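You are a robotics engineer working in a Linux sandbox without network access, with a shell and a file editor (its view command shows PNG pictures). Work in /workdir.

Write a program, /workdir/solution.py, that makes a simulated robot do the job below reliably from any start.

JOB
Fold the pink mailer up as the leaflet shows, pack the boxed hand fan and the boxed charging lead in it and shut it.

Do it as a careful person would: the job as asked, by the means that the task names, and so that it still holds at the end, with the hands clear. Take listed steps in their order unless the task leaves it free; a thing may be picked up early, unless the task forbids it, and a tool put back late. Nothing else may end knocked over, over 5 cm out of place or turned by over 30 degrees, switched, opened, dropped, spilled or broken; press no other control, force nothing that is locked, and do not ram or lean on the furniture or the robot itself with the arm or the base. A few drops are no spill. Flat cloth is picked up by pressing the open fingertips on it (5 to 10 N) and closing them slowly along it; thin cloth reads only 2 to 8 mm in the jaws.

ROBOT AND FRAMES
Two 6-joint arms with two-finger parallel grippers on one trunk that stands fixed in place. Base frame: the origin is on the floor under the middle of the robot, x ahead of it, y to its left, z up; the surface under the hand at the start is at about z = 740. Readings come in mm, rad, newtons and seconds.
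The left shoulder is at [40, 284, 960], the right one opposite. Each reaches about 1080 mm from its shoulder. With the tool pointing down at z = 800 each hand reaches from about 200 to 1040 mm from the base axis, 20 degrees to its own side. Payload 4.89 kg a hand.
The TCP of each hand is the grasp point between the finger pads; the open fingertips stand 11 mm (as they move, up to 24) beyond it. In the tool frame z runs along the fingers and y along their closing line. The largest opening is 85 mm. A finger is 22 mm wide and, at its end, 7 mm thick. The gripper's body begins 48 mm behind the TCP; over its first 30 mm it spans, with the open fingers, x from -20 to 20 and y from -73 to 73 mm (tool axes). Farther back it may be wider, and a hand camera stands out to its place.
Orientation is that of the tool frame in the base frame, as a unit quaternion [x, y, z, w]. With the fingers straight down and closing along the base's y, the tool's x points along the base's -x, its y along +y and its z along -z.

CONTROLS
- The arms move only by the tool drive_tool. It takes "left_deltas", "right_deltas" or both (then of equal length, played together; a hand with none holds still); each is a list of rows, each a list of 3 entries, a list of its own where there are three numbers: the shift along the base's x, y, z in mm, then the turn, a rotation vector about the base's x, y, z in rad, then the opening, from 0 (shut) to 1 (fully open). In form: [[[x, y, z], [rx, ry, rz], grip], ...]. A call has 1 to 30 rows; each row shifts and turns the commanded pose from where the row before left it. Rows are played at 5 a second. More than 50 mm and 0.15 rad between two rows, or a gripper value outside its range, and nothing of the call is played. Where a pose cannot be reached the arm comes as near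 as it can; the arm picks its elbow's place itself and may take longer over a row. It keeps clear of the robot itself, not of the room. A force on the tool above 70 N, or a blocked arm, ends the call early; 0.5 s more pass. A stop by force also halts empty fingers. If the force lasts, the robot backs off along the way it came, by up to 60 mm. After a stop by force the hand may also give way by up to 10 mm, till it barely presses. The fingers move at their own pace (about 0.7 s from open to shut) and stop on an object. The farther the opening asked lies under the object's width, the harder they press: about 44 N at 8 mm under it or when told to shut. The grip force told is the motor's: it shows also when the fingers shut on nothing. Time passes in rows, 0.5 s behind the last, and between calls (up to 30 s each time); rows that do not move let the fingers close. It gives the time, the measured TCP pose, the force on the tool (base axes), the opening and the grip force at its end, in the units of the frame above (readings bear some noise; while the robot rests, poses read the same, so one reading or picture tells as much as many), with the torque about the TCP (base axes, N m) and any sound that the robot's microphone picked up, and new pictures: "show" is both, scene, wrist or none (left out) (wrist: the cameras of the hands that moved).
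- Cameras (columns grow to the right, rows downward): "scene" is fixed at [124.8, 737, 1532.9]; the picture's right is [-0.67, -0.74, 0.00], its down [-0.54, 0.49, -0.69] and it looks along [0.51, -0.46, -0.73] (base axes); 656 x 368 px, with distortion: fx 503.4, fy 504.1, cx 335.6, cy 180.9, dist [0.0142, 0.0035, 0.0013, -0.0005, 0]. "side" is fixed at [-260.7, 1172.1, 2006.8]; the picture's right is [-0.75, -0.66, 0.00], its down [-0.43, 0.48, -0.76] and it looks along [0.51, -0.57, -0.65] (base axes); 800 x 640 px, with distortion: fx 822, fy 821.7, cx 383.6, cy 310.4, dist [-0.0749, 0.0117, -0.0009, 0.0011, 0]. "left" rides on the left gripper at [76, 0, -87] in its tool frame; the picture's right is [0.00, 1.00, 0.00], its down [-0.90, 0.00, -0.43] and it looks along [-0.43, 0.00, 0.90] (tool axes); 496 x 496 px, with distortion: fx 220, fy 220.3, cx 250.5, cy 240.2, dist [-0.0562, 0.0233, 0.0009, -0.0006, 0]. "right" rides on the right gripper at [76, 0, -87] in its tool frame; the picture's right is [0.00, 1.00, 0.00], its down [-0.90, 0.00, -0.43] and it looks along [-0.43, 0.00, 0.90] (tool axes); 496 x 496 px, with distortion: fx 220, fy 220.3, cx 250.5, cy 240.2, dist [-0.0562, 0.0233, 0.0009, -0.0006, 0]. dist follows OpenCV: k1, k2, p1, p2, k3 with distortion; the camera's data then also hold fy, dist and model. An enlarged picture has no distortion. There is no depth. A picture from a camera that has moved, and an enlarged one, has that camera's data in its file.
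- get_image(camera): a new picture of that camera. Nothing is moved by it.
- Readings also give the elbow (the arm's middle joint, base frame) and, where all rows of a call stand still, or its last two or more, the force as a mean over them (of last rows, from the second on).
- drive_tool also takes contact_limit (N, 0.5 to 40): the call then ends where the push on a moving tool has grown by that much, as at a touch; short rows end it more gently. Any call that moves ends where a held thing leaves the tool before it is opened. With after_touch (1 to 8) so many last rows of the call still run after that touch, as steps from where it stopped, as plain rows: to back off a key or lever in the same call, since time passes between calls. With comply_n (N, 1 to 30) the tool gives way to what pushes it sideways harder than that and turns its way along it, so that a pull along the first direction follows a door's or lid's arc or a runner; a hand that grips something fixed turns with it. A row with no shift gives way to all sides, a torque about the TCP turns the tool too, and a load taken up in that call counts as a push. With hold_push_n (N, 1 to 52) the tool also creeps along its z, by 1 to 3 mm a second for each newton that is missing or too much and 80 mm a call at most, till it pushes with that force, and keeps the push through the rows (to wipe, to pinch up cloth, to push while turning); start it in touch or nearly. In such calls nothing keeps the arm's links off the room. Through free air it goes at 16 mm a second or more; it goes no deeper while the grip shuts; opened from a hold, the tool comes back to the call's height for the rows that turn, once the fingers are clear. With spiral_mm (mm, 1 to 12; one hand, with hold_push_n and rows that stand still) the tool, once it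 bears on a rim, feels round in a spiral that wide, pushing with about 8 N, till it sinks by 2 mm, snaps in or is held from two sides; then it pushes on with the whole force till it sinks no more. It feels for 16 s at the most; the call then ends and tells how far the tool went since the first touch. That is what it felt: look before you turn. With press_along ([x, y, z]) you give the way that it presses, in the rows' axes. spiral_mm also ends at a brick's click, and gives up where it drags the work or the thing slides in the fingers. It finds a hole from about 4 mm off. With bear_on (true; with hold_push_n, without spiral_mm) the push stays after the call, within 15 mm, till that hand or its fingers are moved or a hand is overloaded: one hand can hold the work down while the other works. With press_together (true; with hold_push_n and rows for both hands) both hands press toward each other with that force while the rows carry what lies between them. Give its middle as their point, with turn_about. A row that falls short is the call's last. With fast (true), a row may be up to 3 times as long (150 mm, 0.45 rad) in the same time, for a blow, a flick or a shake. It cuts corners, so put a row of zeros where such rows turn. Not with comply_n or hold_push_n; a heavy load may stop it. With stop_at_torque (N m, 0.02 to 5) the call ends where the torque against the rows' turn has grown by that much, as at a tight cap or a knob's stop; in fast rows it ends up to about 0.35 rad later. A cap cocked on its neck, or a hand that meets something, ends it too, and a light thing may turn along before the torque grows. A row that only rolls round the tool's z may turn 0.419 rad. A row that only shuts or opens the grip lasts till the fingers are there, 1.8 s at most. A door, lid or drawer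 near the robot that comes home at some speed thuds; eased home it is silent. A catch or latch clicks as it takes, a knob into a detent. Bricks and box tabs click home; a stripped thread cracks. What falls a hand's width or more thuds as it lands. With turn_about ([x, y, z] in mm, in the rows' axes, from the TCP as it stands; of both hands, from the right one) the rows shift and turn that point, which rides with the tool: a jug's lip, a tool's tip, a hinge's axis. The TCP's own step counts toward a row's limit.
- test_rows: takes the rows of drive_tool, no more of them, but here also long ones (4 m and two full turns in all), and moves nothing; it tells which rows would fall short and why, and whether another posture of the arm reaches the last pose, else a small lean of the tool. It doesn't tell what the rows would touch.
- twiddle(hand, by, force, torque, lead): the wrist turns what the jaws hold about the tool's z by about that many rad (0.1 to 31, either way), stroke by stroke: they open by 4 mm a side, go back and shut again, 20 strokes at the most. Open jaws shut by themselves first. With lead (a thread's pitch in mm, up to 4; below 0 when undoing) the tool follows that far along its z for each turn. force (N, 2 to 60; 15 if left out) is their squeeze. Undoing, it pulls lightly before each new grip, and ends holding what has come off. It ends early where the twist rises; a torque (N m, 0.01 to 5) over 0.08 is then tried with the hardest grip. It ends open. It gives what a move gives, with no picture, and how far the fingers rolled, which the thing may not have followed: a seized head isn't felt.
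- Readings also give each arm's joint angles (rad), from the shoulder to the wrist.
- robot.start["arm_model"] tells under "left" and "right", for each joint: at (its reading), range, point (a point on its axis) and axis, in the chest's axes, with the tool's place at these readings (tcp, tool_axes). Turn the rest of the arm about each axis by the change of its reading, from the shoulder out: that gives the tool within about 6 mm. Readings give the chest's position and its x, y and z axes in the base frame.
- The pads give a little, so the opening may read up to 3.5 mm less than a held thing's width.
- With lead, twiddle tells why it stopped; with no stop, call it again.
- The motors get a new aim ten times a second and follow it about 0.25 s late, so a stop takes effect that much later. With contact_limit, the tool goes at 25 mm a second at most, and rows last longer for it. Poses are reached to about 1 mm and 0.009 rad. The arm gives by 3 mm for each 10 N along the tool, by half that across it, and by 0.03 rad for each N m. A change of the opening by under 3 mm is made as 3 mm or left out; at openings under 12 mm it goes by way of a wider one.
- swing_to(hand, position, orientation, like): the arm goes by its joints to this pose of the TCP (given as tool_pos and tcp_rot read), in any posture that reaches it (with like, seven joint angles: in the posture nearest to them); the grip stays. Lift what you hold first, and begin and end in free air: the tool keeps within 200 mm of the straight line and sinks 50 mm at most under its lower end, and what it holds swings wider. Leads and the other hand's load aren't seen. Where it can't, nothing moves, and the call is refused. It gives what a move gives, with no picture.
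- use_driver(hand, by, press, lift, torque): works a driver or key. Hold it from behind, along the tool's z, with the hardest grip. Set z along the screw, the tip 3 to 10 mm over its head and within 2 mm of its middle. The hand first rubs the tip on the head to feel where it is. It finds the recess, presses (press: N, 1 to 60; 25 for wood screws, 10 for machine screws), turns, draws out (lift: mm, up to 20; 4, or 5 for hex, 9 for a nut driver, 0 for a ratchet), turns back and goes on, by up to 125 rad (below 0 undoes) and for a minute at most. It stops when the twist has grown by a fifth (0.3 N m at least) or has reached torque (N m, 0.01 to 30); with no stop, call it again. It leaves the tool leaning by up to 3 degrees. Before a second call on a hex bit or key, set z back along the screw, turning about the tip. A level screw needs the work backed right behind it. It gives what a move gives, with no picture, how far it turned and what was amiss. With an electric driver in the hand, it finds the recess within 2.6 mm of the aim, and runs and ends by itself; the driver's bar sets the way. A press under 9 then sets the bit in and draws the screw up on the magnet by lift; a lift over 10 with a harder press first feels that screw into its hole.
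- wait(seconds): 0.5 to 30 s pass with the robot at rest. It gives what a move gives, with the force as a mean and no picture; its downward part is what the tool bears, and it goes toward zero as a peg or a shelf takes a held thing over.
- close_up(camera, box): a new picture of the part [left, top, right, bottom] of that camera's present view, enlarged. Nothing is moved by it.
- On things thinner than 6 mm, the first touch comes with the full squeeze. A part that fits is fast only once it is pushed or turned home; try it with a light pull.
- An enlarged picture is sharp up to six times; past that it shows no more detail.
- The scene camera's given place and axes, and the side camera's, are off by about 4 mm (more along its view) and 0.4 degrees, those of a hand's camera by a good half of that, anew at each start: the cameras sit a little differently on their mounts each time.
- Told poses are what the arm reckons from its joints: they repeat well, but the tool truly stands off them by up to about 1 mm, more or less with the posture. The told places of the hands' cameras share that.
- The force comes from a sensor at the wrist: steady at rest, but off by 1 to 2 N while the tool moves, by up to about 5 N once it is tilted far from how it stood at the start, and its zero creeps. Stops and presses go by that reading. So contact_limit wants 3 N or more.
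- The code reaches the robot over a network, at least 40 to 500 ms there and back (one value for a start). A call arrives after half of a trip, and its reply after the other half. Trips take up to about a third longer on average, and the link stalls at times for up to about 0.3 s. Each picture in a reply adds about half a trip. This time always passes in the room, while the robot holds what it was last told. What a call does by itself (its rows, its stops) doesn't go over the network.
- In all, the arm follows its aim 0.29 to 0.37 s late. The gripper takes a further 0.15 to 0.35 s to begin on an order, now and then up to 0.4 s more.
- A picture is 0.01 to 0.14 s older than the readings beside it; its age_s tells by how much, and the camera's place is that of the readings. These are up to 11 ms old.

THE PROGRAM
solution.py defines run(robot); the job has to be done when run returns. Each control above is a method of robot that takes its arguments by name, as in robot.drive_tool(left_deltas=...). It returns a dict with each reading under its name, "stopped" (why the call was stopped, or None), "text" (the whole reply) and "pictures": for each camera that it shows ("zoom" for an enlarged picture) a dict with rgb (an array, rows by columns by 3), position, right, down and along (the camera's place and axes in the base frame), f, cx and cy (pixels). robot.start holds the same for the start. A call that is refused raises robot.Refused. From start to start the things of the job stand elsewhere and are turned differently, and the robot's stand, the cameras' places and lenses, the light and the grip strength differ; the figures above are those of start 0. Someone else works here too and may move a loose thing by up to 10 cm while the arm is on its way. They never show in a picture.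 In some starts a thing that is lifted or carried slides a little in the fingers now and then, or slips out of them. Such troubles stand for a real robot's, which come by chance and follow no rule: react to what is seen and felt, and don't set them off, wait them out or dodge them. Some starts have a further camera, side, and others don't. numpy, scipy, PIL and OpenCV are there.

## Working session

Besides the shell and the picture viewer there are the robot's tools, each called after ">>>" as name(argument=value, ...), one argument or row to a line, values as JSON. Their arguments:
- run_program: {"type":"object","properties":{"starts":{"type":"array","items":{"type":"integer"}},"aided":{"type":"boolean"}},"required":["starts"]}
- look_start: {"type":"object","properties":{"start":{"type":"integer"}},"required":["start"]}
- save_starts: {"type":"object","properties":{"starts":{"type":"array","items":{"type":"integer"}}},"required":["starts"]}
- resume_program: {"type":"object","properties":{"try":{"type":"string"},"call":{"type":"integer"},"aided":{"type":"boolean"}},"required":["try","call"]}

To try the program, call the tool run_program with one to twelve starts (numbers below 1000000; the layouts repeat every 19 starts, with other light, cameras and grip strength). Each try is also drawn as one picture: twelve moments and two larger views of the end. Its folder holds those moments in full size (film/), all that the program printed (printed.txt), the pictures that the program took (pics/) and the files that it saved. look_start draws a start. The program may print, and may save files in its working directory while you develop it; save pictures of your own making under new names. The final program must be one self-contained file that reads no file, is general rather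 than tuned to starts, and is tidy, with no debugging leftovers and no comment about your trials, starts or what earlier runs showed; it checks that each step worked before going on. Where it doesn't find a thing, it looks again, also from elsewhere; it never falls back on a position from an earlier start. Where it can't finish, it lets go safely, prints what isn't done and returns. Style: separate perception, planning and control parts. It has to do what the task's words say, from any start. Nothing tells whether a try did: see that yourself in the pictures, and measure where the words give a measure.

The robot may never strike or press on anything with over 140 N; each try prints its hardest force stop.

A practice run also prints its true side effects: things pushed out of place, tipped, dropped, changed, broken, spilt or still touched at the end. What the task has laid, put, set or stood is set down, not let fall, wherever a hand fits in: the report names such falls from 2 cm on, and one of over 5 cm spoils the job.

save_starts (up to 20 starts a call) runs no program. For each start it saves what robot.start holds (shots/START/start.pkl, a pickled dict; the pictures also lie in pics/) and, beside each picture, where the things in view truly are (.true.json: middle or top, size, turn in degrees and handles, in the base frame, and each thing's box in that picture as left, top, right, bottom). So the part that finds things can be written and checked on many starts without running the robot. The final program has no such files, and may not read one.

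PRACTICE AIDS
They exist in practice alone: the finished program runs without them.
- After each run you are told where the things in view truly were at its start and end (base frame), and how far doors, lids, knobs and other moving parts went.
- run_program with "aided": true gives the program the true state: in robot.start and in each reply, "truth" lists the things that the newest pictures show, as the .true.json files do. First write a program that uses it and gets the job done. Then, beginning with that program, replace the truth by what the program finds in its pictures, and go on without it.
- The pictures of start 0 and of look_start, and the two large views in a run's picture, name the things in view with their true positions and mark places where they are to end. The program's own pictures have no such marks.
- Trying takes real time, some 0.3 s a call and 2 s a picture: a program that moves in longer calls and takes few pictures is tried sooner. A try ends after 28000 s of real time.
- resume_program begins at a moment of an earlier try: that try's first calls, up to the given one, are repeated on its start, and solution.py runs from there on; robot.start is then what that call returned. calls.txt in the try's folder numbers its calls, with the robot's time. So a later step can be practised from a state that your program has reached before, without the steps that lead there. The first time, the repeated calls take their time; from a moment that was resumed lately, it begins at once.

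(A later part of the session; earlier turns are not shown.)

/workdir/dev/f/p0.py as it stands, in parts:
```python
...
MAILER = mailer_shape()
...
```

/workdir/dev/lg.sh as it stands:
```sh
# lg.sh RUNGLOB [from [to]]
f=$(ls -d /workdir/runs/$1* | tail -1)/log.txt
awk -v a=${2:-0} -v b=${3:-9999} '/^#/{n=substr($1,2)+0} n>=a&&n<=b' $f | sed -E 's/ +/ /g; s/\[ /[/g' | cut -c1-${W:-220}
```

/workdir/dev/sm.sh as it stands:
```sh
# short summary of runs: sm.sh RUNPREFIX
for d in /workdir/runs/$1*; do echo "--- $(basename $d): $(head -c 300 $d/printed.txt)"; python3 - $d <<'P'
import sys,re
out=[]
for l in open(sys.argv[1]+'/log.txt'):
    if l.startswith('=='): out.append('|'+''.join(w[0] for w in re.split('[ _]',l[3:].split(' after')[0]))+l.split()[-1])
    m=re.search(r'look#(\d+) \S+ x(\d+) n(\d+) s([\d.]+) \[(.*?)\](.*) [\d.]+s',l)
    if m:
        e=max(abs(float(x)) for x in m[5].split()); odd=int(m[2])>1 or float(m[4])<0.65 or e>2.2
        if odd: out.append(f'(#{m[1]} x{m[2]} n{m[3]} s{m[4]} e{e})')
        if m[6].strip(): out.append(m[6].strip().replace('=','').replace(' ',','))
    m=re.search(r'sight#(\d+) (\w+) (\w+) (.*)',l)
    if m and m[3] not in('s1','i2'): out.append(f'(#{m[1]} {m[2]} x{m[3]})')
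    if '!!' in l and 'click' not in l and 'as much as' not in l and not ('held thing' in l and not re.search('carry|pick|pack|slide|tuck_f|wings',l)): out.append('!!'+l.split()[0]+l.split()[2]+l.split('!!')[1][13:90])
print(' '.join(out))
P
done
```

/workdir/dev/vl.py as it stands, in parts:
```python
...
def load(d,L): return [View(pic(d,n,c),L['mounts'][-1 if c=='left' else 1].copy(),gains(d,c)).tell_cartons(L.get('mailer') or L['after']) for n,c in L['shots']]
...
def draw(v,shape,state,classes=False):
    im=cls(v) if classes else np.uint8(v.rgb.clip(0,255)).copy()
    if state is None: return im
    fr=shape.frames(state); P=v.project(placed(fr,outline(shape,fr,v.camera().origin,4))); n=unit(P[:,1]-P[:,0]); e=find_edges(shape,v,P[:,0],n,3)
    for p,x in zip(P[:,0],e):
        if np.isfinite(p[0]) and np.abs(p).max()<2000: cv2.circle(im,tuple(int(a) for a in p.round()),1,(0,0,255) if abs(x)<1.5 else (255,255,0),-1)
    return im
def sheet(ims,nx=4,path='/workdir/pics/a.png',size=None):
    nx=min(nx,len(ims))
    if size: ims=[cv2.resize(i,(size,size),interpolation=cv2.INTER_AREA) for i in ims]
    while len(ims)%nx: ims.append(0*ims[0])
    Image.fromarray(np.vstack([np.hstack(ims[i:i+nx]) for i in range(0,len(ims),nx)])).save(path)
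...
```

>>> run_program(
  starts=[115,116,119,120,124,130,131,132],
  aided=true,
)

```text
start 115: the program ran to its end; ended at 699 s after 363 calls; force stops 0; side effects: none; picture: runs/049_start115/film.png
truly, at the start (base frame, mm): pink mailer middle [645.0, 202.0, 741.0], turned -60.0 degrees; boxed hand fan middle [742.0, -208.0, 758.0], turned -117.0 degrees; pink mailer inside top [648.0, 204.0, 743.0], turned -60.0 degrees; boxed charging lead middle [616.0, -165.0, 749.0], turned 165.0 degrees; electric cross screwdriver middle [663.0, -521.0, 899.0], turned 0.0 degrees; cross screwdriver middle [748.0, -521.0, 841.0], turned 0.0 degrees; way bar (green end pushed in: it drives in; red: o middle [663.0, -525.0, 848.0], slid to 5.0 (shut -5.0, open 5.0); electric cross screwdriver shaft middle [663.0, -520.0, 795.0], turned to -0.0 degrees (shut 0.0, open 360.0); pink mailer left front ear middle [489.0, 269.0, 741.0], turned to -0.0 degrees (shut 90.0, open 0.0); pink mailer left wall top middle [552.0, 365.0, 741.0], turned to 0.0 degrees (shut 90.0, open 0.0); pink mailer left outer wall middle [572.0, 329.0, 741.0], turned to -0.0 degrees (shut 90.0, open 0.0); pink mailer left inner wall middle [532.0, 400.0, 741.0], turned to 0.0 degrees (shut 90.0, open 0.0); boxed spare switch middle [991.0, -395.0, 760.0], turned -90.0 degrees; pink mailer left back ear middle [667.0, 371.0, 741.0], turned to 0.0 degrees (shut 90.0, open 0.0); pink mailer front wall middle [554.0, 151.0, 741.0], turned to 0.0 degrees (shut 90.0, open 0.0); boxed spare switch middle [989.0, -446.0, 760.0], turned -91.0 degrees
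truly, at the end (base frame, mm): pink mailer middle [644.0, 119.0, 741.0], turned -90.0 degrees; boxed hand fan middle [619.0, 120.0, 761.0], turned -90.0 degrees; pink mailer inside top [648.0, 119.0, 743.0], turned -90.0 degrees; pink mailer right wall top middle [644.0, 13.0, 817.0], turned to 88.5 degrees (shut 90.0, open 0.0); pink mailer left wall top middle [644.0, 224.0, 816.0], turned to 90.4 degrees (shut 90.0, open 0.0); pink mailer right lid wing middle [645.0, 21.0, 786.0], turned to 89.2 degrees (shut 90.0, open 0.0); pink mailer left lid wing middle [645.0, 216.0, 786.0], turned to 89.2 degrees (shut 90.0, open 0.0); pink mailer right front ear middle [608.0, 14.0, 778.0], turned to 89.6 degrees (shut 90.0, open 0.0); pink mailer right outer wall middle [644.0, 10.0, 779.0], turned to 89.6 degrees (shut 90.0, open 0.0); pink mailer right inner wall middle [644.0, 17.0, 780.0], turned to 90.9 degrees (shut 90.0, open 0.0); pink mailer left front ear middle [608.0, 224.0, 778.0], turned to 89.6 degrees (shut 90.0, open 0.0); pink mailer lid middle [645.0, 119.0, 815.0], turned to 90.4 degrees (shut 90.0, open 0.0); pink mailer left outer wall middle [644.0, 227.0, 779.0], turned to 89.6 degrees (shut 90.0, open 0.0); pink mailer left inner wall middle [644.0, 220.0, 779.0], turned to 89.1 degrees (shut 90.0, open 0.0); pink mailer right back ear middle [680.0, 14.0, 777.0], turned to 89.6 degrees (shut 90.0, open 0.0); pink mailer left back ear middle [680.0, 224.0, 777.0], turned to 89.6 degrees (shut 90.0, open 0.0)
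truly, parts that move: way bar (green end pushed in: it drives in; red: o slides from -5 (shut) to 5 (open) mm: 5 at the start, 5 to 5 on the way, 5 at the end; electric cross screwdriver shaft turns from 0 (shut) to 360 (open) degrees: -0 at the start, -0 to -0 on the way, -0 at the end; pink mailer left front ear turns from 90 (shut) to 0 (open) degrees: -0 at the start, -27.9 to 154 on the way, 89.6 at the end; pink mailer left wall top turns from 90 (shut) to 0 (open) degrees: 0 at the start, -0.8 to 99.7 on the way, 90.4 at the end; pink mailer left outer wall turns from 90 (shut) to 0 (open) degrees: -0 at the start, -0.7 to 90.3 on the way, 89.6 at the end; pink mailer left inner wall turns from 90 (shut) to 0 (open) degrees: 0 at the start, 0 to 107.3 on the way, 89.1 at the end; pink mailer left back ear turns from 90 (shut) to 0 (open) degrees: 0 at the start, -33.9 to 150.7 on the way, 89.6 at the end; pink mailer front wall turns from 90 (shut) to 0 (open) degrees: 0 at the start, 0 to 147.2 on the way, 89.3 at the end
The mailer is folded, packed and shut.

start 116: the program ran to its end; ended at 609 s after 350 calls; force stops 0; side effects: none; picture: runs/049_start116/film.png
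truly, at the start (base frame, mm): pink mailer middle [579.0, 151.0, 741.0], turned -102.0 degrees; boxed hand fan middle [646.0, -226.0, 758.0], turned -38.0 degrees; pink mailer inside top [583.0, 151.0, 743.0], turned -102.0 degrees; boxed charging lead middle [872.0, -91.0, 749.0], turned 144.0 degrees; pink mailer right inner wall middle [534.0, -71.0, 741.0], turned to 0.0 degrees (shut 90.0, open 0.0); pink mailer left outer wall middle [608.0, 294.0, 741.0], turned to -0.0 degrees (shut 90.0, open 0.0); pink mailer left front ear middle [505.0, 304.0, 741.0], turned to -0.0 degrees (shut 90.0, open 0.0); pink mailer right wall top middle [542.0, -32.0, 741.0], turned to 0.0 degrees (shut 90.0, open 0.0); pink mailer left wall top middle [616.0, 335.0, 741.0], turned to 0.0 degrees (shut 90.0, open 0.0); pink mailer front wall middle [477.0, 172.0, 741.0], turned to 0.0 degrees (shut 90.0, open 0.0); pink mailer left back ear middle [706.0, 263.0, 741.0], turned to 0.0 degrees (shut 90.0, open 0.0); pink mailer right back ear middle [653.0, -1.0, 741.0], turned to 0.0 degrees (shut 90.0, open 0.0); pink mailer back wall middle [681.0, 131.0, 741.0], turned to -0.0 degrees (shut 90.0, open 0.0); pink mailer left inner wall middle [624.0, 374.0, 741.0], turned to 0.0 degrees (shut 90.0, open 0.0); pink mailer right outer wall middle [550.0, 8.0, 741.0], turned to -0.0 degrees (shut 90.0, open 0.0); pink mailer right lid wing middle [757.0, -13.0, 741.0], turned to 0.0 degrees (shut 90.0, open 0.0)
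truly, at the end (base frame, mm): pink mailer middle [647.0, 88.0, 741.0], turned -90.0 degrees; boxed hand fan middle [623.0, 89.0, 761.0], turned -90.0 degrees; pink mailer inside top [651.0, 88.0, 743.0], turned -90.0 degrees; boxed charging lead middle [678.0, 88.0, 752.0], turned 90.0 degrees; pink mailer right wall top middle [648.0, -17.0, 817.0], turned to 89.0 degrees (shut 90.0, open 0.0); pink mailer left wall top middle [647.0, 193.0, 817.0], turned to 88.5 degrees (shut 90.0, open 0.0); pink mailer right lid wing middle [648.0, -10.0, 787.0], turned to 89.2 degrees (shut 90.0, open 0.0); pink mailer left lid wing middle [647.0, 185.0, 787.0], turned to 89.2 degrees (shut 90.0, open 0.0); pink mailer right front ear middle [611.0, -18.0, 778.0], turned to 89.6 degrees (shut 90.0, open 0.0); pink mailer left front ear middle [610.0, 193.0, 778.0], turned to 89.6 degrees (shut 90.0, open 0.0); pink mailer lid middle [648.0, 88.0, 815.0], turned to 89.9 degrees (shut 90.0, open 0.0); pink mailer right outer wall middle [648.0, -21.0, 779.0], turned to 89.6 degrees (shut 90.0, open 0.0); pink mailer left outer wall middle [647.0, 196.0, 779.0], turned to 89.6 degrees (shut 90.0, open 0.0); pink mailer right inner wall middle [648.0, -14.0, 780.0], turned to 90.4 degrees (shut 90.0, open 0.0); pink mailer left inner wall middle [647.0, 189.0, 780.0], turned to 90.9 degrees (shut 90.0, open 0.0); pink mailer left back ear middle [682.0, 193.0, 777.0], turned to 89.6 degrees (shut 90.0, open 0.0)
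truly, parts that move: pink mailer right inner wall turns from 90 (shut) to 0 (open) degrees: 0 at the start, 0 to 109.5 on the way, 90.4 at the end; pink mailer left outer wall turns from 90 (shut) to 0 (open) degrees: -0 at the start, -0.6 to 90.3 on the way, 89.6 at the end; pink mailer left front ear turns from 90 (shut) to 0 (open) degrees: -0 at the start, -39.9 to 156.4 on the way, 89.6 at the end; pink mailer right wall top turns from 90 (shut) to 0 (open) degrees: 0 at the start, -0.8 to 98.5 on the way, 89 at the end; pink mailer left wall top turns from 90 (shut) to 0 (open) degrees: 0 at the start, -0.8 to 99.6 on the way, 88.5 at the end; pink mailer front wall turns from 90 (shut) to 0 (open) degrees: 0 at the start, 0 to 150.1 on the way, 89.3 at the end; pink mailer left back ear turns from 90 (shut) to 0 (open) degrees: 0 at the start, -30 to 152.8 on the way, 89.6 at the end; pink mailer right back ear turns from 90 (shut) to 0 (open) degrees: 0 at the start, -30 to 152.9 on the way, 89.6 at the end
The mailer is folded, packed and shut.

start 119: the program ran to its end; ended at 310 s after 171 calls; force stops 0; side effects: none; picture: runs/049_start119/film.png
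truly, at the start (base frame, mm): pink mailer middle [672.0, 166.0, 741.0], turned -92.0 degrees; boxed hand fan middle [630.0, -182.0, 758.0], turned 29.0 degrees; pink mailer inside top [676.0, 166.0, 743.0], turned -92.0 degrees; boxed charging lead middle [840.0, -142.0, 749.0], turned -35.0 degrees; electric cross screwdriver middle [663.0, -521.0, 899.0], turned 0.0 degrees; pink mailer front wall middle [568.0, 170.0, 741.0], turned to 0.0 degrees (shut 90.0, open 0.0); pink mailer left front ear middle [574.0, 305.0, 741.0], turned to -0.0 degrees (shut 90.0, open 0.0); pink mailer left outer wall middle [677.0, 312.0, 741.0], turned to -0.0 degrees (shut 90.0, open 0.0); way bar (green end pushed in: it drives in; red: o middle [663.0, -525.0, 848.0], slid to 5.0 (shut -5.0, open 5.0); cross screwdriver middle [748.0, -521.0, 841.0], turned 0.0 degrees; pink mailer left wall top middle [678.0, 353.0, 741.0], turned to 0.0 degrees (shut 90.0, open 0.0); electric cross screwdriver shaft middle [663.0, -520.0, 795.0], turned to -0.0 degrees (shut 0.0, open 360.0); pink mailer left inner wall middle [680.0, 393.0, 741.0], turned to 0.0 degrees (shut 90.0, open 0.0); pink mailer back wall middle [776.0, 163.0, 741.0], turned to -0.0 degrees (shut 90.0, open 0.0); pink mailer left back ear middle [779.0, 298.0, 741.0], turned to 0.0 degrees (shut 90.0, open 0.0); pink mailer right front ear middle [564.0, 35.0, 741.0], turned to -0.0 degrees (shut 90.0, open 0.0)
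truly, at the end (base frame, mm): pink mailer middle [606.0, 202.0, 741.0], turned -89.0 degrees; boxed hand fan middle [630.0, -182.0, 758.0], turned 29.0 degrees; pink mailer inside top [610.0, 202.0, 743.0], turned -89.0 degrees; boxed charging lead middle [840.0, -142.0, 749.0], turned -35.0 degrees; pink mailer right wall top middle [607.0, 97.0, 817.0], turned to 88.8 degrees (shut 90.0, open 0.0); pink mailer right lid wing middle [687.0, 78.0, 881.0], turned to -0.5 degrees (shut 90.0, open 0.0); pink mailer right inner wall middle [607.0, 101.0, 780.0], turned to 90.7 degrees (shut 90.0, open 0.0); pink mailer right outer wall middle [607.0, 93.0, 779.0], turned to 89.6 degrees (shut 90.0, open 0.0); pink mailer right front ear middle [569.0, 97.0, 779.0], turned to 89.6 degrees (shut 90.0, open 0.0); pink mailer right back ear middle [644.0, 97.0, 779.0], turned to 89.6 degrees (shut 90.0, open 0.0); pink mailer lid middle [685.0, 203.0, 881.0], turned to -7.4 degrees (shut 90.0, open 0.0); pink mailer left inner wall middle [603.0, 429.0, 742.0], turned to 0.7 degrees (shut 90.0, open 0.0); pink mailer left lid wing middle [684.0, 328.0, 881.0], turned to 0.0 degrees (shut 90.0, open 0.0); pink mailer left wall top middle [604.0, 389.0, 742.0], turned to -0.7 degrees (shut 90.0, open 0.0); pink mailer tuck flap middle [695.0, 203.0, 978.0], turned to 10.3 degrees (shut 90.0, open 0.0); pink mailer front wall middle [538.0, 201.0, 779.0], turned to 88.1 degrees (shut 90.0, open 0.0)
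truly, parts that move: pink mailer front wall turns from 90 (shut) to 0 (open) degrees: 0 at the start, 0 to 148.1 on the way, 88.1 at the end; pink mailer left front ear turns from 90 (shut) to 0 (open) degrees: -0 at the start, -31.3 to 156.4 on the way, 92.8 at the end; pink mailer left outer wall turns from 90 (shut) to 0 (open) degrees: -0 at the start, -0.4 to 1 on the way, 0.1 at the end; way bar (green end pushed in: it drives in; red: o slides from -5 (shut) to 5 (open) mm: 5 at the start, 5 to 5 on the way, 5 at the end; pink mailer left wall top turns from 90 (shut) to 0 (open) degrees: 0 at the start, -0.8 to 0 on the way, -0.7 at the end; electric cross screwdriver shaft turns from 0 (shut) to 360 (open) degrees: -0 at the start, -0 to -0 on the way, -0 at the end; pink mailer left inner wall turns from 90 (shut) to 0 (open) degrees: 0 at the start, 0 to 0.9 on the way, 0.7 at the end; pink mailer back wall turns from 90 (shut) to 0 (open) degrees: -0 at the start, -0 to 150.9 on the way, 88 at the end
Stopped: row 1 steps farther than a row can; nothing moved. Not done: roll the side walls over; find the goods; pack the boxed charging lead; pack the boxed hand fan; bend the tuck flap; shut the lid.

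start 120: the program ran to its end; ended at 752 s after 348 calls; force stops 0; side effects: none; picture: runs/049_start120/film.png
truly, at the start (base frame, mm): pink mailer middle [668.0, 113.0, 741.0], turned -103.0 degrees; boxed hand fan middle [913.0, -216.0, 758.0], turned 176.0 degrees; pink mailer inside top [672.0, 112.0, 743.0], turned -103.0 degrees; boxed charging lead middle [750.0, -193.0, 749.0], turned -147.0 degrees; pink mailer left front ear middle [600.0, 268.0, 741.0], turned to -0.0 degrees (shut 90.0, open 0.0); pink mailer front wall middle [567.0, 137.0, 741.0], turned to 0.0 degrees (shut 90.0, open 0.0); electric cross screwdriver middle [613.0, -571.0, 899.0], turned 0.0 degrees; pink mailer left outer wall middle [702.0, 255.0, 741.0], turned to -0.0 degrees (shut 90.0, open 0.0); pink mailer left wall top middle [712.0, 294.0, 741.0], turned to 0.0 degrees (shut 90.0, open 0.0); way bar (green end pushed in: it drives in; red: o middle [613.0, -576.0, 848.0], slid to 5.0 (shut -5.0, open 5.0); pink mailer right inner wall middle [615.0, -108.0, 741.0], turned to 0.0 degrees (shut 90.0, open 0.0); pink mailer left inner wall middle [721.0, 333.0, 741.0], turned to 0.0 degrees (shut 90.0, open 0.0); pink mailer left back ear middle [799.0, 220.0, 741.0], turned to 0.0 degrees (shut 90.0, open 0.0); pink mailer back wall middle [769.0, 88.0, 741.0], turned to -0.0 degrees (shut 90.0, open 0.0); cross screwdriver middle [698.0, -571.0, 841.0], turned 0.0 degrees; pink mailer right front ear middle [537.0, 5.0, 741.0], turned to -0.0 degrees (shut 90.0, open 0.0)
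truly, at the end (base frame, mm): pink mailer middle [645.0, 88.0, 741.0], turned -90.0 degrees; boxed hand fan middle [624.0, 89.0, 761.0], turned -90.0 degrees; pink mailer inside top [649.0, 88.0, 743.0], turned -90.0 degrees; boxed charging lead middle [678.0, 90.0, 752.0], turned -90.0 degrees; pink mailer right wall top middle [645.0, -17.0, 817.0], turned to 88.4 degrees (shut 90.0, open 0.0); pink mailer left wall top middle [646.0, 193.0, 817.0], turned to 88.1 degrees (shut 90.0, open 0.0); pink mailer right lid wing middle [645.0, -9.0, 786.0], turned to 89.2 degrees (shut 90.0, open 0.0); pink mailer left lid wing middle [646.0, 186.0, 786.0], turned to 89.2 degrees (shut 90.0, open 0.0); pink mailer right front ear middle [608.0, -17.0, 778.0], turned to 89.6 degrees (shut 90.0, open 0.0); pink mailer right outer wall middle [645.0, -20.0, 779.0], turned to 89.6 degrees (shut 90.0, open 0.0); pink mailer left front ear middle [609.0, 193.0, 778.0], turned to 89.6 degrees (shut 90.0, open 0.0); pink mailer right inner wall middle [645.0, -13.0, 780.0], turned to 91.0 degrees (shut 90.0, open 0.0); pink mailer lid middle [646.0, 88.0, 815.0], turned to 90.6 degrees (shut 90.0, open 0.0); pink mailer left outer wall middle [646.0, 197.0, 779.0], turned to 89.6 degrees (shut 90.0, open 0.0); pink mailer left inner wall middle [646.0, 190.0, 780.0], turned to 91.3 degrees (shut 90.0, open 0.0); pink mailer right back ear middle [681.0, -17.0, 777.0], turned to 89.6 degrees (shut 90.0, open 0.0)
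truly, parts that move: pink mailer left front ear turns from 90 (shut) to 0 (open) degrees: -0 at the start, -35.3 to 155.7 on the way, 89.6 at the end; pink mailer front wall turns from 90 (shut) to 0 (open) degrees: 0 at the start, 0 to 148.9 on the way, 89.3 at the end; pink mailer left outer wall turns from 90 (shut) to 0 (open) degrees: -0 at the start, -1 to 90.3 on the way, 89.6 at the end; pink mailer left wall top turns from 90 (shut) to 0 (open) degrees: 0 at the start, -0.8 to 99.6 on the way, 88.1 at the end; way bar (green end pushed in: it drives in; red: o slides from -5 (shut) to 5 (open) mm: 5 at the start, 5 to 5 on the way, 5 at the end; pink mailer right inner wall turns from 90 (shut) to 0 (open) degrees: 0 at the start, 0 to 109.9 on the way, 91 at the end; pink mailer left inner wall turns from 90 (shut) to 0 (open) degrees: 0 at the start, 0 to 109.7 on the way, 91.3 at the end; pink mailer left back ear turns from 90 (shut) to 0 (open) degrees: 0 at the start, -37.7 to 151.6 on the way, 89.6 at the end
The mailer is folded, packed and shut.

start 124: the program ran to its end; ended at 623 s after 353 calls; force stops 0; side effects: none; picture: runs/049_start124/film.png
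truly, at the start (base frame, mm): pink mailer middle [670.0, 133.0, 741.0], turned -98.0 degrees; boxed hand fan middle [713.0, -230.0, 758.0], turned -113.0 degrees; pink mailer inside top [674.0, 133.0, 743.0], turned -98.0 degrees; boxed charging lead middle [909.0, -132.0, 749.0], turned -103.0 degrees; pink mailer left front ear middle [586.0, 281.0, 741.0], turned to -0.0 degrees (shut 90.0, open 0.0); pink mailer left outer wall middle [690.0, 278.0, 741.0], turned to 0.0 degrees (shut 90.0, open 0.0); pink mailer left wall top middle [695.0, 318.0, 741.0], turned to 0.0 degrees (shut 90.0, open 0.0); pink mailer left inner wall middle [701.0, 358.0, 741.0], turned to 0.0 degrees (shut 90.0, open 0.0); pink mailer left back ear middle [790.0, 253.0, 741.0], turned to 0.0 degrees (shut 90.0, open 0.0); pink mailer front wall middle [567.0, 147.0, 741.0], turned to 0.0 degrees (shut 90.0, open 0.0); pink mailer right inner wall middle [640.0, -92.0, 741.0], turned to 0.0 degrees (shut 90.0, open 0.0); electric cross screwdriver middle [713.0, -571.0, 899.0], turned 0.0 degrees; pink mailer right wall top middle [645.0, -52.0, 741.0], turned to 0.0 degrees (shut 90.0, open 0.0); way bar (green end pushed in: it drives in; red: o middle [713.0, -576.0, 848.0], slid to 5.0 (shut -5.0, open 5.0); cross screwdriver middle [798.0, -571.0, 841.0], turned 0.0 degrees; pink mailer back wall middle [774.0, 119.0, 741.0], turned to -0.0 degrees (shut 90.0, open 0.0)
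truly, at the end (base frame, mm): pink mailer middle [650.0, 100.0, 741.0], turned -89.0 degrees; boxed hand fan middle [624.0, 100.0, 761.0], turned -88.0 degrees; pink mailer inside top [654.0, 100.0, 743.0], turned -89.0 degrees; boxed charging lead middle [680.0, 102.0, 752.0], turned -89.0 degrees; pink mailer right wall top middle [652.0, -5.0, 817.0], turned to 89.6 degrees (shut 90.0, open 0.0); pink mailer left wall top middle [648.0, 205.0, 816.0], turned to 90.7 degrees (shut 90.0, open 0.0); pink mailer right lid wing middle [652.0, 3.0, 786.0], turned to 89.2 degrees (shut 90.0, open 0.0); pink mailer left lid wing middle [649.0, 197.0, 786.0], turned to 89.2 degrees (shut 90.0, open 0.0); pink mailer right outer wall middle [652.0, -9.0, 779.0], turned to 89.6 degrees (shut 90.0, open 0.0); pink mailer right inner wall middle [652.0, -1.0, 780.0], turned to 89.8 degrees (shut 90.0, open 0.0); pink mailer lid middle [650.0, 100.0, 814.0], turned to 90.8 degrees (shut 90.0, open 0.0); pink mailer left front ear middle [611.0, 204.0, 778.0], turned to 89.6 degrees (shut 90.0, open 0.0); pink mailer left outer wall middle [648.0, 208.0, 779.0], turned to 89.6 degrees (shut 90.0, open 0.0); pink mailer left inner wall middle [648.0, 201.0, 779.0], turned to 88.8 degrees (shut 90.0, open 0.0); pink mailer right back ear middle [687.0, -5.0, 777.0], turned to 89.6 degrees (shut 90.0, open 0.0); pink mailer left back ear middle [684.0, 206.0, 777.0], turned to 89.6 degrees (shut 90.0, open 0.0)
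truly, parts that move: pink mailer left front ear turns from 90 (shut) to 0 (open) degrees: -0 at the start, -31 to 153.9 on the way, 89.6 at the end; pink mailer left outer wall turns from 90 (shut) to 0 (open) degrees: 0 at the start, -0.3 to 90.3 on the way, 89.6 at the end; pink mailer left wall top turns from 90 (shut) to 0 (open) degrees: 0 at the start, -0.8 to 99.7 on the way, 90.7 at the end; pink mailer left inner wall turns from 90 (shut) to 0 (open) degrees: 0 at the start, 0 to 107.7 on the way, 88.8 at the end; pink mailer left back ear turns from 90 (shut) to 0 (open) degrees: 0 at the start, -35.3 to 150.8 on the way, 89.6 at the end; pink mailer front wall turns from 90 (shut) to 0 (open) degrees: 0 at the start, 0 to 148 on the way, 89.3 at the end; pink mailer right inner wall turns from 90 (shut) to 0 (open) degrees: 0 at the start, 0 to 108.7 on the way, 89.8 at the end; pink mailer right wall top turns from 90 (shut) to 0 (open) degrees: 0 at the start, -0.8 to 99.3 on the way, 89.6 at the end
The mailer is folded, packed and shut.

start 130: the program ran to its end; ended at 629 s after 353 calls; force stops 0; side effects: none; picture: runs/049_start130/film.png
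truly, at the start (base frame, mm): pink mailer middle [636.0, 175.0, 741.0], turned -86.0 degrees; boxed hand fan middle [628.0, -204.0, 758.0], turned -26.0 degrees; pink mailer inside top [640.0, 176.0, 743.0], turned -86.0 degrees; boxed charging lead middle [858.0, -189.0, 749.0], turned 147.0 degrees; pink mailer front wall middle [533.0, 168.0, 741.0], turned to 0.0 degrees (shut 90.0, open 0.0); pink mailer right inner wall middle [653.0, -51.0, 741.0], turned to 0.0 degrees (shut 90.0, open 0.0); pink mailer left front ear middle [524.0, 303.0, 741.0], turned to -0.0 degrees (shut 90.0, open 0.0); pink mailer right wall top middle [650.0, -11.0, 741.0], turned to 0.0 degrees (shut 90.0, open 0.0); pink mailer right front ear middle [544.0, 33.0, 741.0], turned to -0.0 degrees (shut 90.0, open 0.0); pink mailer left outer wall middle [625.0, 321.0, 741.0], turned to -0.0 degrees (shut 90.0, open 0.0); pink mailer right outer wall middle [647.0, 30.0, 741.0], turned to -0.0 degrees (shut 90.0, open 0.0); pink mailer left wall top middle [622.0, 362.0, 741.0], turned to 0.0 degrees (shut 90.0, open 0.0); pink mailer left inner wall middle [620.0, 402.0, 741.0], turned to 0.0 degrees (shut 90.0, open 0.0); pink mailer back wall middle [740.0, 183.0, 741.0], turned to -0.0 degrees (shut 90.0, open 0.0); pink mailer left back ear middle [729.0, 318.0, 741.0], turned to 0.0 degrees (shut 90.0, open 0.0); electric cross screwdriver middle [663.0, -521.0, 899.0], turned 0.0 degrees
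truly, at the end (base frame, mm): pink mailer middle [643.0, 86.0, 741.0], turned -90.0 degrees; boxed hand fan middle [623.0, 86.0, 761.0], turned -91.0 degrees; pink mailer inside top [647.0, 86.0, 743.0], turned -90.0 degrees; boxed charging lead middle [677.0, 85.0, 752.0], turned 89.0 degrees; pink mailer right wall top middle [644.0, -20.0, 817.0], turned to 87.9 degrees (shut 90.0, open 0.0); pink mailer left wall top middle [643.0, 191.0, 817.0], turned to 87.9 degrees (shut 90.0, open 0.0); pink mailer right lid wing middle [644.0, -12.0, 787.0], turned to 89.2 degrees (shut 90.0, open 0.0); pink mailer left lid wing middle [643.0, 183.0, 787.0], turned to 89.2 degrees (shut 90.0, open 0.0); pink mailer right front ear middle [607.0, -20.0, 778.0], turned to 89.6 degrees (shut 90.0, open 0.0); pink mailer left front ear middle [606.0, 190.0, 778.0], turned to 89.6 degrees (shut 90.0, open 0.0); pink mailer lid middle [643.0, 86.0, 815.0], turned to 90.2 degrees (shut 90.0, open 0.0); pink mailer right outer wall middle [644.0, -23.0, 779.0], turned to 89.6 degrees (shut 90.0, open 0.0); pink mailer left outer wall middle [643.0, 194.0, 779.0], turned to 89.6 degrees (shut 90.0, open 0.0); pink mailer right inner wall middle [644.0, -16.0, 780.0], turned to 91.5 degrees (shut 90.0, open 0.0); pink mailer left inner wall middle [643.0, 187.0, 780.0], turned to 91.6 degrees (shut 90.0, open 0.0); pink mailer left back ear middle [678.0, 191.0, 777.0], turned to 89.6 degrees (shut 90.0, open 0.0)
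truly, parts that move: pink mailer front wall turns from 90 (shut) to 0 (open) degrees: 0 at the start, 0 to 148 on the way, 89.3 at the end; pink mailer right inner wall turns from 90 (shut) to 0 (open) degrees: 0 at the start, 0 to 109.3 on the way, 91.5 at the end; pink mailer left front ear turns from 90 (shut) to 0 (open) degrees: -0 at the start, -30.9 to 153.6 on the way, 89.6 at the end; pink mailer right wall top turns from 90 (shut) to 0 (open) degrees: 0 at the start, -0.8 to 98.1 on the way, 87.9 at the end; pink mailer right front ear turns from 90 (shut) to 0 (open) degrees: -0 at the start, -30.9 to 153.6 on the way, 89.6 at the end; pink mailer left outer wall turns from 90 (shut) to 0 (open) degrees: -0 at the start, -2 to 90.3 on the way, 89.6 at the end; pink mailer right outer wall turns from 90 (shut) to 0 (open) degrees: -0 at the start, -0.1 to 90.3 on the way, 89.6 at the end; pink mailer left wall top turns from 90 (shut) to 0 (open) degrees: 0 at the start, -0.8 to 99.7 on the way, 87.9 at the end
The mailer is folded, packed and shut.

start 131: the program ran to its end; ended at 669 s after 349 calls; force stops 0; side effects: none; picture: runs/049_start131/film.png
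truly, at the start (base frame, mm): pink mailer middle [629.0, 231.0, 741.0], turned -106.0 degrees; boxed hand fan middle [586.0, -157.0, 758.0], turned 72.0 degrees; pink mailer inside top [633.0, 230.0, 743.0], turned -106.0 degrees; boxed charging lead middle [897.0, -72.0, 749.0], turned 80.0 degrees; electric cross screwdriver middle [663.0, -471.0, 899.0], turned 0.0 degrees; way bar (green end pushed in: it drives in; red: o middle [663.0, -476.0, 848.0], slid to 5.0 (shut -5.0, open 5.0); cross screwdriver middle [748.0, -471.0, 841.0], turned 0.0 degrees; electric cross screwdriver shaft middle [663.0, -470.0, 795.0], turned to -0.0 degrees (shut 0.0, open 360.0); pink mailer left front ear middle [569.0, 390.0, 741.0], turned to -0.0 degrees (shut 90.0, open 0.0); pink mailer left wall top middle [682.0, 411.0, 741.0], turned to 0.0 degrees (shut 90.0, open 0.0); pink mailer left outer wall middle [671.0, 371.0, 741.0], turned to -0.0 degrees (shut 90.0, open 0.0); pink mailer left inner wall middle [693.0, 449.0, 741.0], turned to 0.0 degrees (shut 90.0, open 0.0); pink mailer right inner wall middle [565.0, 13.0, 741.0], turned to 0.0 degrees (shut 90.0, open 0.0); pink mailer left back ear middle [766.0, 332.0, 741.0], turned to 0.0 degrees (shut 90.0, open 0.0); pink mailer front wall middle [530.0, 261.0, 741.0], turned to 0.0 degrees (shut 90.0, open 0.0); pink mailer right wall top middle [577.0, 52.0, 741.0], turned to 0.0 degrees (shut 90.0, open 0.0)
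truly, at the end (base frame, mm): pink mailer middle [648.0, 127.0, 741.0], turned -90.0 degrees; boxed hand fan middle [626.0, 128.0, 761.0], turned 90.0 degrees; pink mailer inside top [652.0, 127.0, 743.0], turned -90.0 degrees; boxed charging lead middle [680.0, 128.0, 752.0], turned 90.0 degrees; pink mailer left wall top middle [647.0, 232.0, 817.0], turned to 89.2 degrees (shut 90.0, open 0.0); pink mailer right wall top middle [649.0, 22.0, 817.0], turned to 89.0 degrees (shut 90.0, open 0.0); pink mailer left lid wing middle [648.0, 225.0, 786.0], turned to 89.2 degrees (shut 90.0, open 0.0); pink mailer right lid wing middle [649.0, 30.0, 786.0], turned to 89.2 degrees (shut 90.0, open 0.0); pink mailer left front ear middle [610.0, 232.0, 778.0], turned to 89.6 degrees (shut 90.0, open 0.0); pink mailer right front ear middle [612.0, 22.0, 778.0], turned to 89.6 degrees (shut 90.0, open 0.0); pink mailer left outer wall middle [647.0, 236.0, 779.0], turned to 89.6 degrees (shut 90.0, open 0.0); pink mailer left inner wall middle [647.0, 228.0, 780.0], turned to 90.2 degrees (shut 90.0, open 0.0); pink mailer right outer wall middle [649.0, 19.0, 779.0], turned to 89.6 degrees (shut 90.0, open 0.0); pink mailer lid middle [648.0, 127.0, 815.0], turned to 90.6 degrees (shut 90.0, open 0.0); pink mailer right inner wall middle [649.0, 26.0, 780.0], turned to 90.5 degrees (shut 90.0, open 0.0); pink mailer left back ear middle [683.0, 233.0, 777.0], turned to 89.6 degrees (shut 90.0, open 0.0)
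truly, parts that move: way bar (green end pushed in: it drives in; red: o slides from -5 (shut) to 5 (open) mm: 5 at the start, 5 to 5 on the way, 5 at the end; electric cross screwdriver shaft turns from 0 (shut) to 360 (open) degrees: -0 at the start, -0 to -0 on the way, -0 at the end; pink mailer left front ear turns from 90 (shut) to 0 (open) degrees: -0 at the start, -34.7 to 155.2 on the way, 89.6 at the end; pink mailer left wall top turns from 90 (shut) to 0 (open) degrees: 0 at the start, -0.8 to 99.5 on the way, 89.2 at the end; pink mailer left outer wall turns from 90 (shut) to 0 (open) degrees: -0 at the start, -0.5 to 90.3 on the way, 89.6 at the end; pink mailer left inner wall turns from 90 (shut) to 0 (open) degrees: 0 at the start, 0 to 109.3 on the way, 90.2 at the end; pink mailer right inner wall turns from 90 (shut) to 0 (open) degrees: 0 at the start, 0 to 110 on the way, 90.5 at the end; pink mailer left back ear turns from 90 (shut) to 0 (open) degrees: 0 at the start, -34.3 to 151.5 on the way, 89.6 at the end
The mailer is folded, packed and shut.

start 132: the program ran to its end; ended at 621 s after 345 calls; force stops 0; side effects: none; picture: runs/049_start132/film.png
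truly, at the start (base frame, mm): pink mailer middle [630.0, 38.0, 741.0], turned -103.0 degrees; boxed hand fan middle [583.0, -269.0, 758.0], turned 167.0 degrees; pink mailer inside top [634.0, 37.0, 743.0], turned -103.0 degrees; boxed charging lead middle [867.0, -297.0, 749.0], turned 126.0 degrees; electric cross screwdriver middle [613.0, -621.0, 899.0], turned 0.0 degrees; pink mailer left outer wall middle [664.0, 180.0, 741.0], turned to -0.0 degrees (shut 90.0, open 0.0); way bar (green end pushed in: it drives in; red: o middle [613.0, -626.0, 848.0], slid to 5.0 (shut -5.0, open 5.0); pink mailer left wall top middle [673.0, 220.0, 741.0], turned to 0.0 degrees (shut 90.0, open 0.0); pink mailer left inner wall middle [682.0, 259.0, 741.0], turned to 0.0 degrees (shut 90.0, open 0.0); cross screwdriver middle [698.0, -621.0, 841.0], turned 0.0 degrees; pink mailer left back ear middle [761.0, 146.0, 741.0], turned to 0.0 degrees (shut 90.0, open 0.0); pink mailer left front ear middle [561.0, 193.0, 741.0], turned to -0.0 degrees (shut 90.0, open 0.0); electric cross screwdriver shaft middle [613.0, -620.0, 795.0], turned to -0.0 degrees (shut 0.0, open 360.0); pink mailer right inner wall middle [579.0, -183.0, 741.0], turned to 0.0 degrees (shut 90.0, open 0.0); pink mailer back wall middle [732.0, 14.0, 741.0], turned to -0.0 degrees (shut 90.0, open 0.0); pink mailer front wall middle [529.0, 62.0, 741.0], turned to 0.0 degrees (shut 90.0, open 0.0)
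truly, at the end (base frame, mm): pink mailer middle [646.0, 90.0, 741.0], turned -90.0 degrees; boxed hand fan middle [620.0, 91.0, 761.0], turned -90.0 degrees; pink mailer inside top [650.0, 90.0, 743.0], turned -90.0 degrees; boxed charging lead middle [677.0, 92.0, 752.0], turned 90.0 degrees; pink mailer right wall top middle [646.0, -15.0, 817.0], turned to 87.5 degrees (shut 90.0, open 0.0); pink mailer left wall top middle [646.0, 196.0, 817.0], turned to 88.9 degrees (shut 90.0, open 0.0); pink mailer right lid wing middle [646.0, -7.0, 787.0], turned to 89.2 degrees (shut 90.0, open 0.0); pink mailer left lid wing middle [646.0, 188.0, 787.0], turned to 89.2 degrees (shut 90.0, open 0.0); pink mailer right front ear middle [609.0, -15.0, 778.0], turned to 89.6 degrees (shut 90.0, open 0.0); pink mailer right outer wall middle [646.0, -18.0, 779.0], turned to 89.6 degrees (shut 90.0, open 0.0); pink mailer left front ear middle [609.0, 196.0, 778.0], turned to 89.6 degrees (shut 90.0, open 0.0); pink mailer lid middle [646.0, 90.0, 816.0], turned to 89.7 degrees (shut 90.0, open 0.0); pink mailer right inner wall middle [646.0, -11.0, 780.0], turned to 91.9 degrees (shut 90.0, open 0.0); pink mailer left outer wall middle [646.0, 199.0, 779.0], turned to 89.6 degrees (shut 90.0, open 0.0); pink mailer left inner wall middle [646.0, 192.0, 780.0], turned to 90.5 degrees (shut 90.0, open 0.0); pink mailer right back ear middle [681.0, -15.0, 777.0], turned to 89.6 degrees (shut 90.0, open 0.0)
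truly, parts that move: pink mailer left outer wall turns from 90 (shut) to 0 (open) degrees: -0 at the start, -0.7 to 90.3 on the way, 89.6 at the end; way bar (green end pushed in: it drives in; red: o slides from -5 (shut) to 5 (open) mm: 5 at the start, 5 to 5 on the way, 5 at the end; pink mailer left wall top turns from 90 (shut) to 0 (open) degrees: 0 at the start, -0.8 to 99.6 on the way, 88.9 at the end; pink mailer left inner wall turns from 90 (shut) to 0 (open) degrees: 0 at the start, 0 to 108.9 on the way, 90.5 at the end; pink mailer left back ear turns from 90 (shut) to 0 (open) degrees: 0 at the start, -30.9 to 152.8 on the way, 89.6 at the end; pink mailer left front ear turns from 90 (shut) to 0 (open) degrees: -0 at the start, -34.7 to 155.1 on the way, 89.6 at the end; electric cross screwdriver shaft turns from 0 (shut) to 360 (open) degrees: -0 at the start, -0 to -0 on the way, -0 at the end; pink mailer right inner wall turns from 90 (shut) to 0 (open) degrees: 0 at the start, 0 to 109.7 on the way, 91.9 at the end
The mailer is folded, packed and shut.
```

```bash
cd /workdir; bash dev/sm.sh 049
```

```text
--- 049_start115: The mailer is folded, packed and shut.
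|ftm#0 |ftfwu#8 F86/87 |mrtf#34 |ftbwu#47 B88/88?,L1/2,F86/86? |ftei#75 |fe-#75 B73/73?,L2/2,F84/85?,lB91/89,lF90/91 |fe1#98 B73/73?,L2/2,F87/88?,rB91/89,rF90/90 |sw#113 B86/87?,L-7/-7?,F87/88? |rtswo#127 |fsw1#127 rW36/34,rI17/19 |rsf1#143 |fsw-#166 lW35/34?,lI18/13 |rsf-#182 L-8/-8? |ftg#212 |ptbcl#233 |pu#241 |ptbhf#275 |pu#283 |pu#298 |bttf#320 L-10/-8 |stl#332 |fw#332 L-11/-9?,lG0/0,rG0/-0 L90/90?,T90/89?,lG90/89,rG90/89
--- 049_start116: The mailer is folded, packed and shut.
|ftm#0 |ftfwu#8 F89/88 |mrtf#34 |ftbwu#47 (#75 x1 n209 s0.63 e0.5) B90/89?,L5/8,F86/87? |ftei#75 |fe-#75 B73/73?,L7/8,F88/88?,lB91/90,lF90/91 |fe1#98 B73/74?,L8/8,F88/88?,rB91/90,rF91/90 |sw#113 B86/85?,L-3/-5?,F88/89? |rtswo#127 |fsw1#127 rW36/35,rI16/18 |rsf1#143 |fsw-#168 lW36/36?,lI17/15 |rsf-#184 L-3/-5? |ftg#214 (#225 x1 n178 s0.61 e1.1) |ptbcl#235 |pu#243 |ptbhf#277 |pu#285 |bttf#307 L-8/-8 |stl#319 |fw#319 L-9/-7?,lG0/0,rG0/-0 L90/90?,T90/90?,lG90/89,rG90/89
--- 049_start119: Stopped: row 1 steps farther than a row can; nothing moved. Not done: roll the side walls over; find the goods; pack the boxed charging lead; pack the boxed hand fan; bend the tuck flap; shut the lid.
|ftm#0 |ftfwu#8 F87/87 |mrtf#34 (#47 x1 n389 s0.82 e2.3) |ftbwu#47 (#57 x1 n158 s0.81 e3.7) (#75 x1 n211 s0.59 e0.9) B90/89?,L0/2,F83/84? |ftei#75 |fe-#75 B74/74?,L3/2,F87/88?,lB91/89,lF90/93 |fe1#98 B68/68?,L3/2?,F87/87,rB91/89,rF91/90 |sw#113 B87/86?,L-7/-7?,F87/88? |rtswo#127 |fsw1#127 rW39/37,rI13/16 |rsf1#143
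--- 049_start120: The mailer is folded, packed and shut.
|ftm#0 |ftfwu#8 F89/88 |mrtf#34 |ftbwu#47 (#75 x1 n209 s0.61 e0.6) B90/89?,L-0/2,F85/86? |ftei#75 |fe-#75 B74/74?,L2/2,F87/88?,lB90/90,lF89/92 |fe1#98 B74/74?,L1/2,F88/88?,rB90/89,rF90/91 |sw#113 B87/88?,L-8/-8?,F88/89? |rtswo#127 |fsw1#127 rW39/38,rI15/18 |rsf1#143 |fsw-#166 (#170 x1 n123 s0.63 e1.4) lW40/39?,lI16/12 |rsf-#182 L-4/-8? |ftg#212 |ptbcl#233 |pu#241 |ptbhf#275 |pu#283 |bttf#305 L-9/-8 |stl#317 |fw#317 L-10/-9,lG0/0,rG0/-0 L90/91?,T90/89?,lG90/89,rG90/89
--- 049_start124: The mailer is folded, packed and shut.
|ftm#0 |ftfwu#8 F86/87 |mrtf#34 |ftbwu#47 B88/88?,L0/1,F87/87? |ftei#75 |fe-#75 B71/70?,L-2/0?,F87/88,lB91/88,lF90/91 |fe1#98 B73/74?,L2/0,F85/86?,rB91/89,rF90/90 |sw#113 B86/86?,L-4/-7?,F87/88? |rtswo#127 |fsw1#127 rW37/36,rI16/17 |rsf1#143 |fsw-#169 lW38/38?,lI15/11 |rsf-#185 L-6/-7? |ftg#216 |ptbcl#237 |pu#245 |ptbhf#279 |pu#287 |bttf#309 L-8/-8 |stl#321 |fw#321 L-10/-8,lG1/0,rG0/-0 L90/91?,T90/89?,lG90/89,rG90/89
--- 049_start130: The mailer is folded, packed and shut.
|ftm#0 |ftfwu#8 F89/87 |mrtf#34 |ftbwu#47 (#75 x1 n178 s0.63 e1.1) B88/88?,L3/2,F84/86? |ftei#75 |fe-#75 B73/73?,L4/2,F87/88?,lB91/89,lF90/90 |fe1#98 B63/65?,L6/2?,F88/88,rB91/89,rF90/90 |sw#113 B86/88?,L-8/-8?,F87/88? |rtswo#127 |fsw1#127 rW38/36,rI14/18 |rsf1#143 |fsw-#170 lW40/38?,lI14/15 |rsf-#186 L-8/-8? |ftg#217 |ptbcl#238 |pu#246 |ptbhf#280 |pu#288 |bttf#310 L-11/-10 |stl#322 |fw#322 L-10/-9?,lG1/0,rG2/0 L90/90?,T90/90?,lG90/89,rG90/89
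--- 049_start131: The mailer is folded, packed and shut.
|ftm#0 |ftfwu#8 F88/88 |mrtf#34 |ftbwu#47 B89/90?,L5/5,F84/85? |ftei#75 |fe-#75 B73/73?,L5/5,F88/88?,lB91/89,lF90/92 |fe1#98 B73/72?,L4/5,F87/87?,rB91/90,rF91/91 |sw#113 B87/86?,L-7/-6?,F87/89? |rtswo#127 |fsw1#127 rW36/36,rI17/18 |rsf1#143 |fsw-#168 (#172 x1 n98 s0.63 e0.3) lW38/37?,lI15/11 |rsf-#184 L-7/-7? |ftg#213 |ptbcl#234 |pu#242 |ptbhf#276 |pu#284 |bttf#306 L-9/-8 |stl#318 |fw#318 L-10/-8?,lG1/-0,rG0/-0 L90/91?,T90/89?,lG90/89,rG90/89
--- 049_start132: The mailer is folded, packed and shut.
|ftm#0 |ftfwu#8 F88/88 |mrtf#34 |ftbwu#47 B89/89?,L5/6,F86/86? |ftei#75 |fe-#75 B72/72?,L6/6,F86/86?,lB91/90,lF90/92 |fe1#98 B71/72?,L8/6,F87/87?,rB91/89,rF90/90 |sw#113 B85/87?,L-7/-8?,F88/88? |rtswo#127 |fsw1#127 rW35/34,rI17/20 |rsf1#143 |fsw-#164 lW39/39?,lI18/14 |rsf-#180 L-10/-8? |ftg#208 (#219 x1 n180 s0.56 e0.9) |ptbcl#229 |pu#237 |ptbhf#271 |pu#279 |bttf#301 L-10/-9 |stl#313 |fw#313 L-10/-9,lG1/0,rG-0/-0 L90/90?,T90/90?,lG90/89,rG90/89
```

```bash
cd /workdir; W=170 bash dev/lg.sh 049_start119 163 175; grep -h "look#57\|look#47" runs/049_start119/log.txt; grep -h "hold_down" runs/049_start119/log.txt; cd dev; python3 - <<'E'
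from vl import *
ims=[]
for r,n in (('049_start132',219),('049_start119',75),('049_start119',57),('049_start131',172)):
    d='/workdir/runs/'+r; R=pickle.load(open(d+'/rec.pkl','rb')); L=[l for l in R['looks'] if l['shots'][-1][0]==n][0]
    ims+=[draw(v,MAILER,L['after']) for v in load(d,L)]
sheet(ims,size=400)
E
```

```text
#163 297 lock_side_wall:1298 R[104 -4 6][1 -1 2]g21.6 
#164 298 lock_side_wall:1299 R[105 -6 19][0 0 0]g21.6 
#165 301 pinch:1030 R[105 -7 20][-1 -1 1]g9.2 
#166 302 let_go:1023 L[-214 -1 27][1 -1 0]g85.2 !! {'stopped': 'stopped in row 3 (left hand): the held thing left the tool; the commanded pose is now the measured one'}
#167 304 clear_hands:1612 L[-213 -3 27][1 -1 -1]g85.2 
#168 306 clear_hands:1614 L[-238 -3 133][1 -1 0]g85.2 L=-7
#169 309 clear_hands:1612 R[105 -8 21][0 0 0]g26.0 rR=89
#170 310 clear_hands:1614 R[105 -8 131][0 -1 0]g26.0 
  look#47 slide:1050 x1 n389 s0.82 [-2.3 -1.5  0.4] 0.1s
  look#57 approach:977 x1 n158 s0.81 [-2.8 -3.7  0.6] 0.2s
#14 19 hold_down:1008 R[50 79 10][-1  0  1]g85.2 
#15 21 hold_down:1009 R[50 80  7][ 3 -7 33]g85.6 
#52 78 hold_down:1008 R[215   0   9][0 1 1]g85.2 
#53 79 hold_down:1009 R[215   1   5][ 1 -8 36]g85.6 
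#95 167 hold_down:1008 L[-214    0    8][ 1 -1  0]g85.2 
#96 169 hold_down:1009 L[-214    0    6][ 6 -8 34]g85.6 
```

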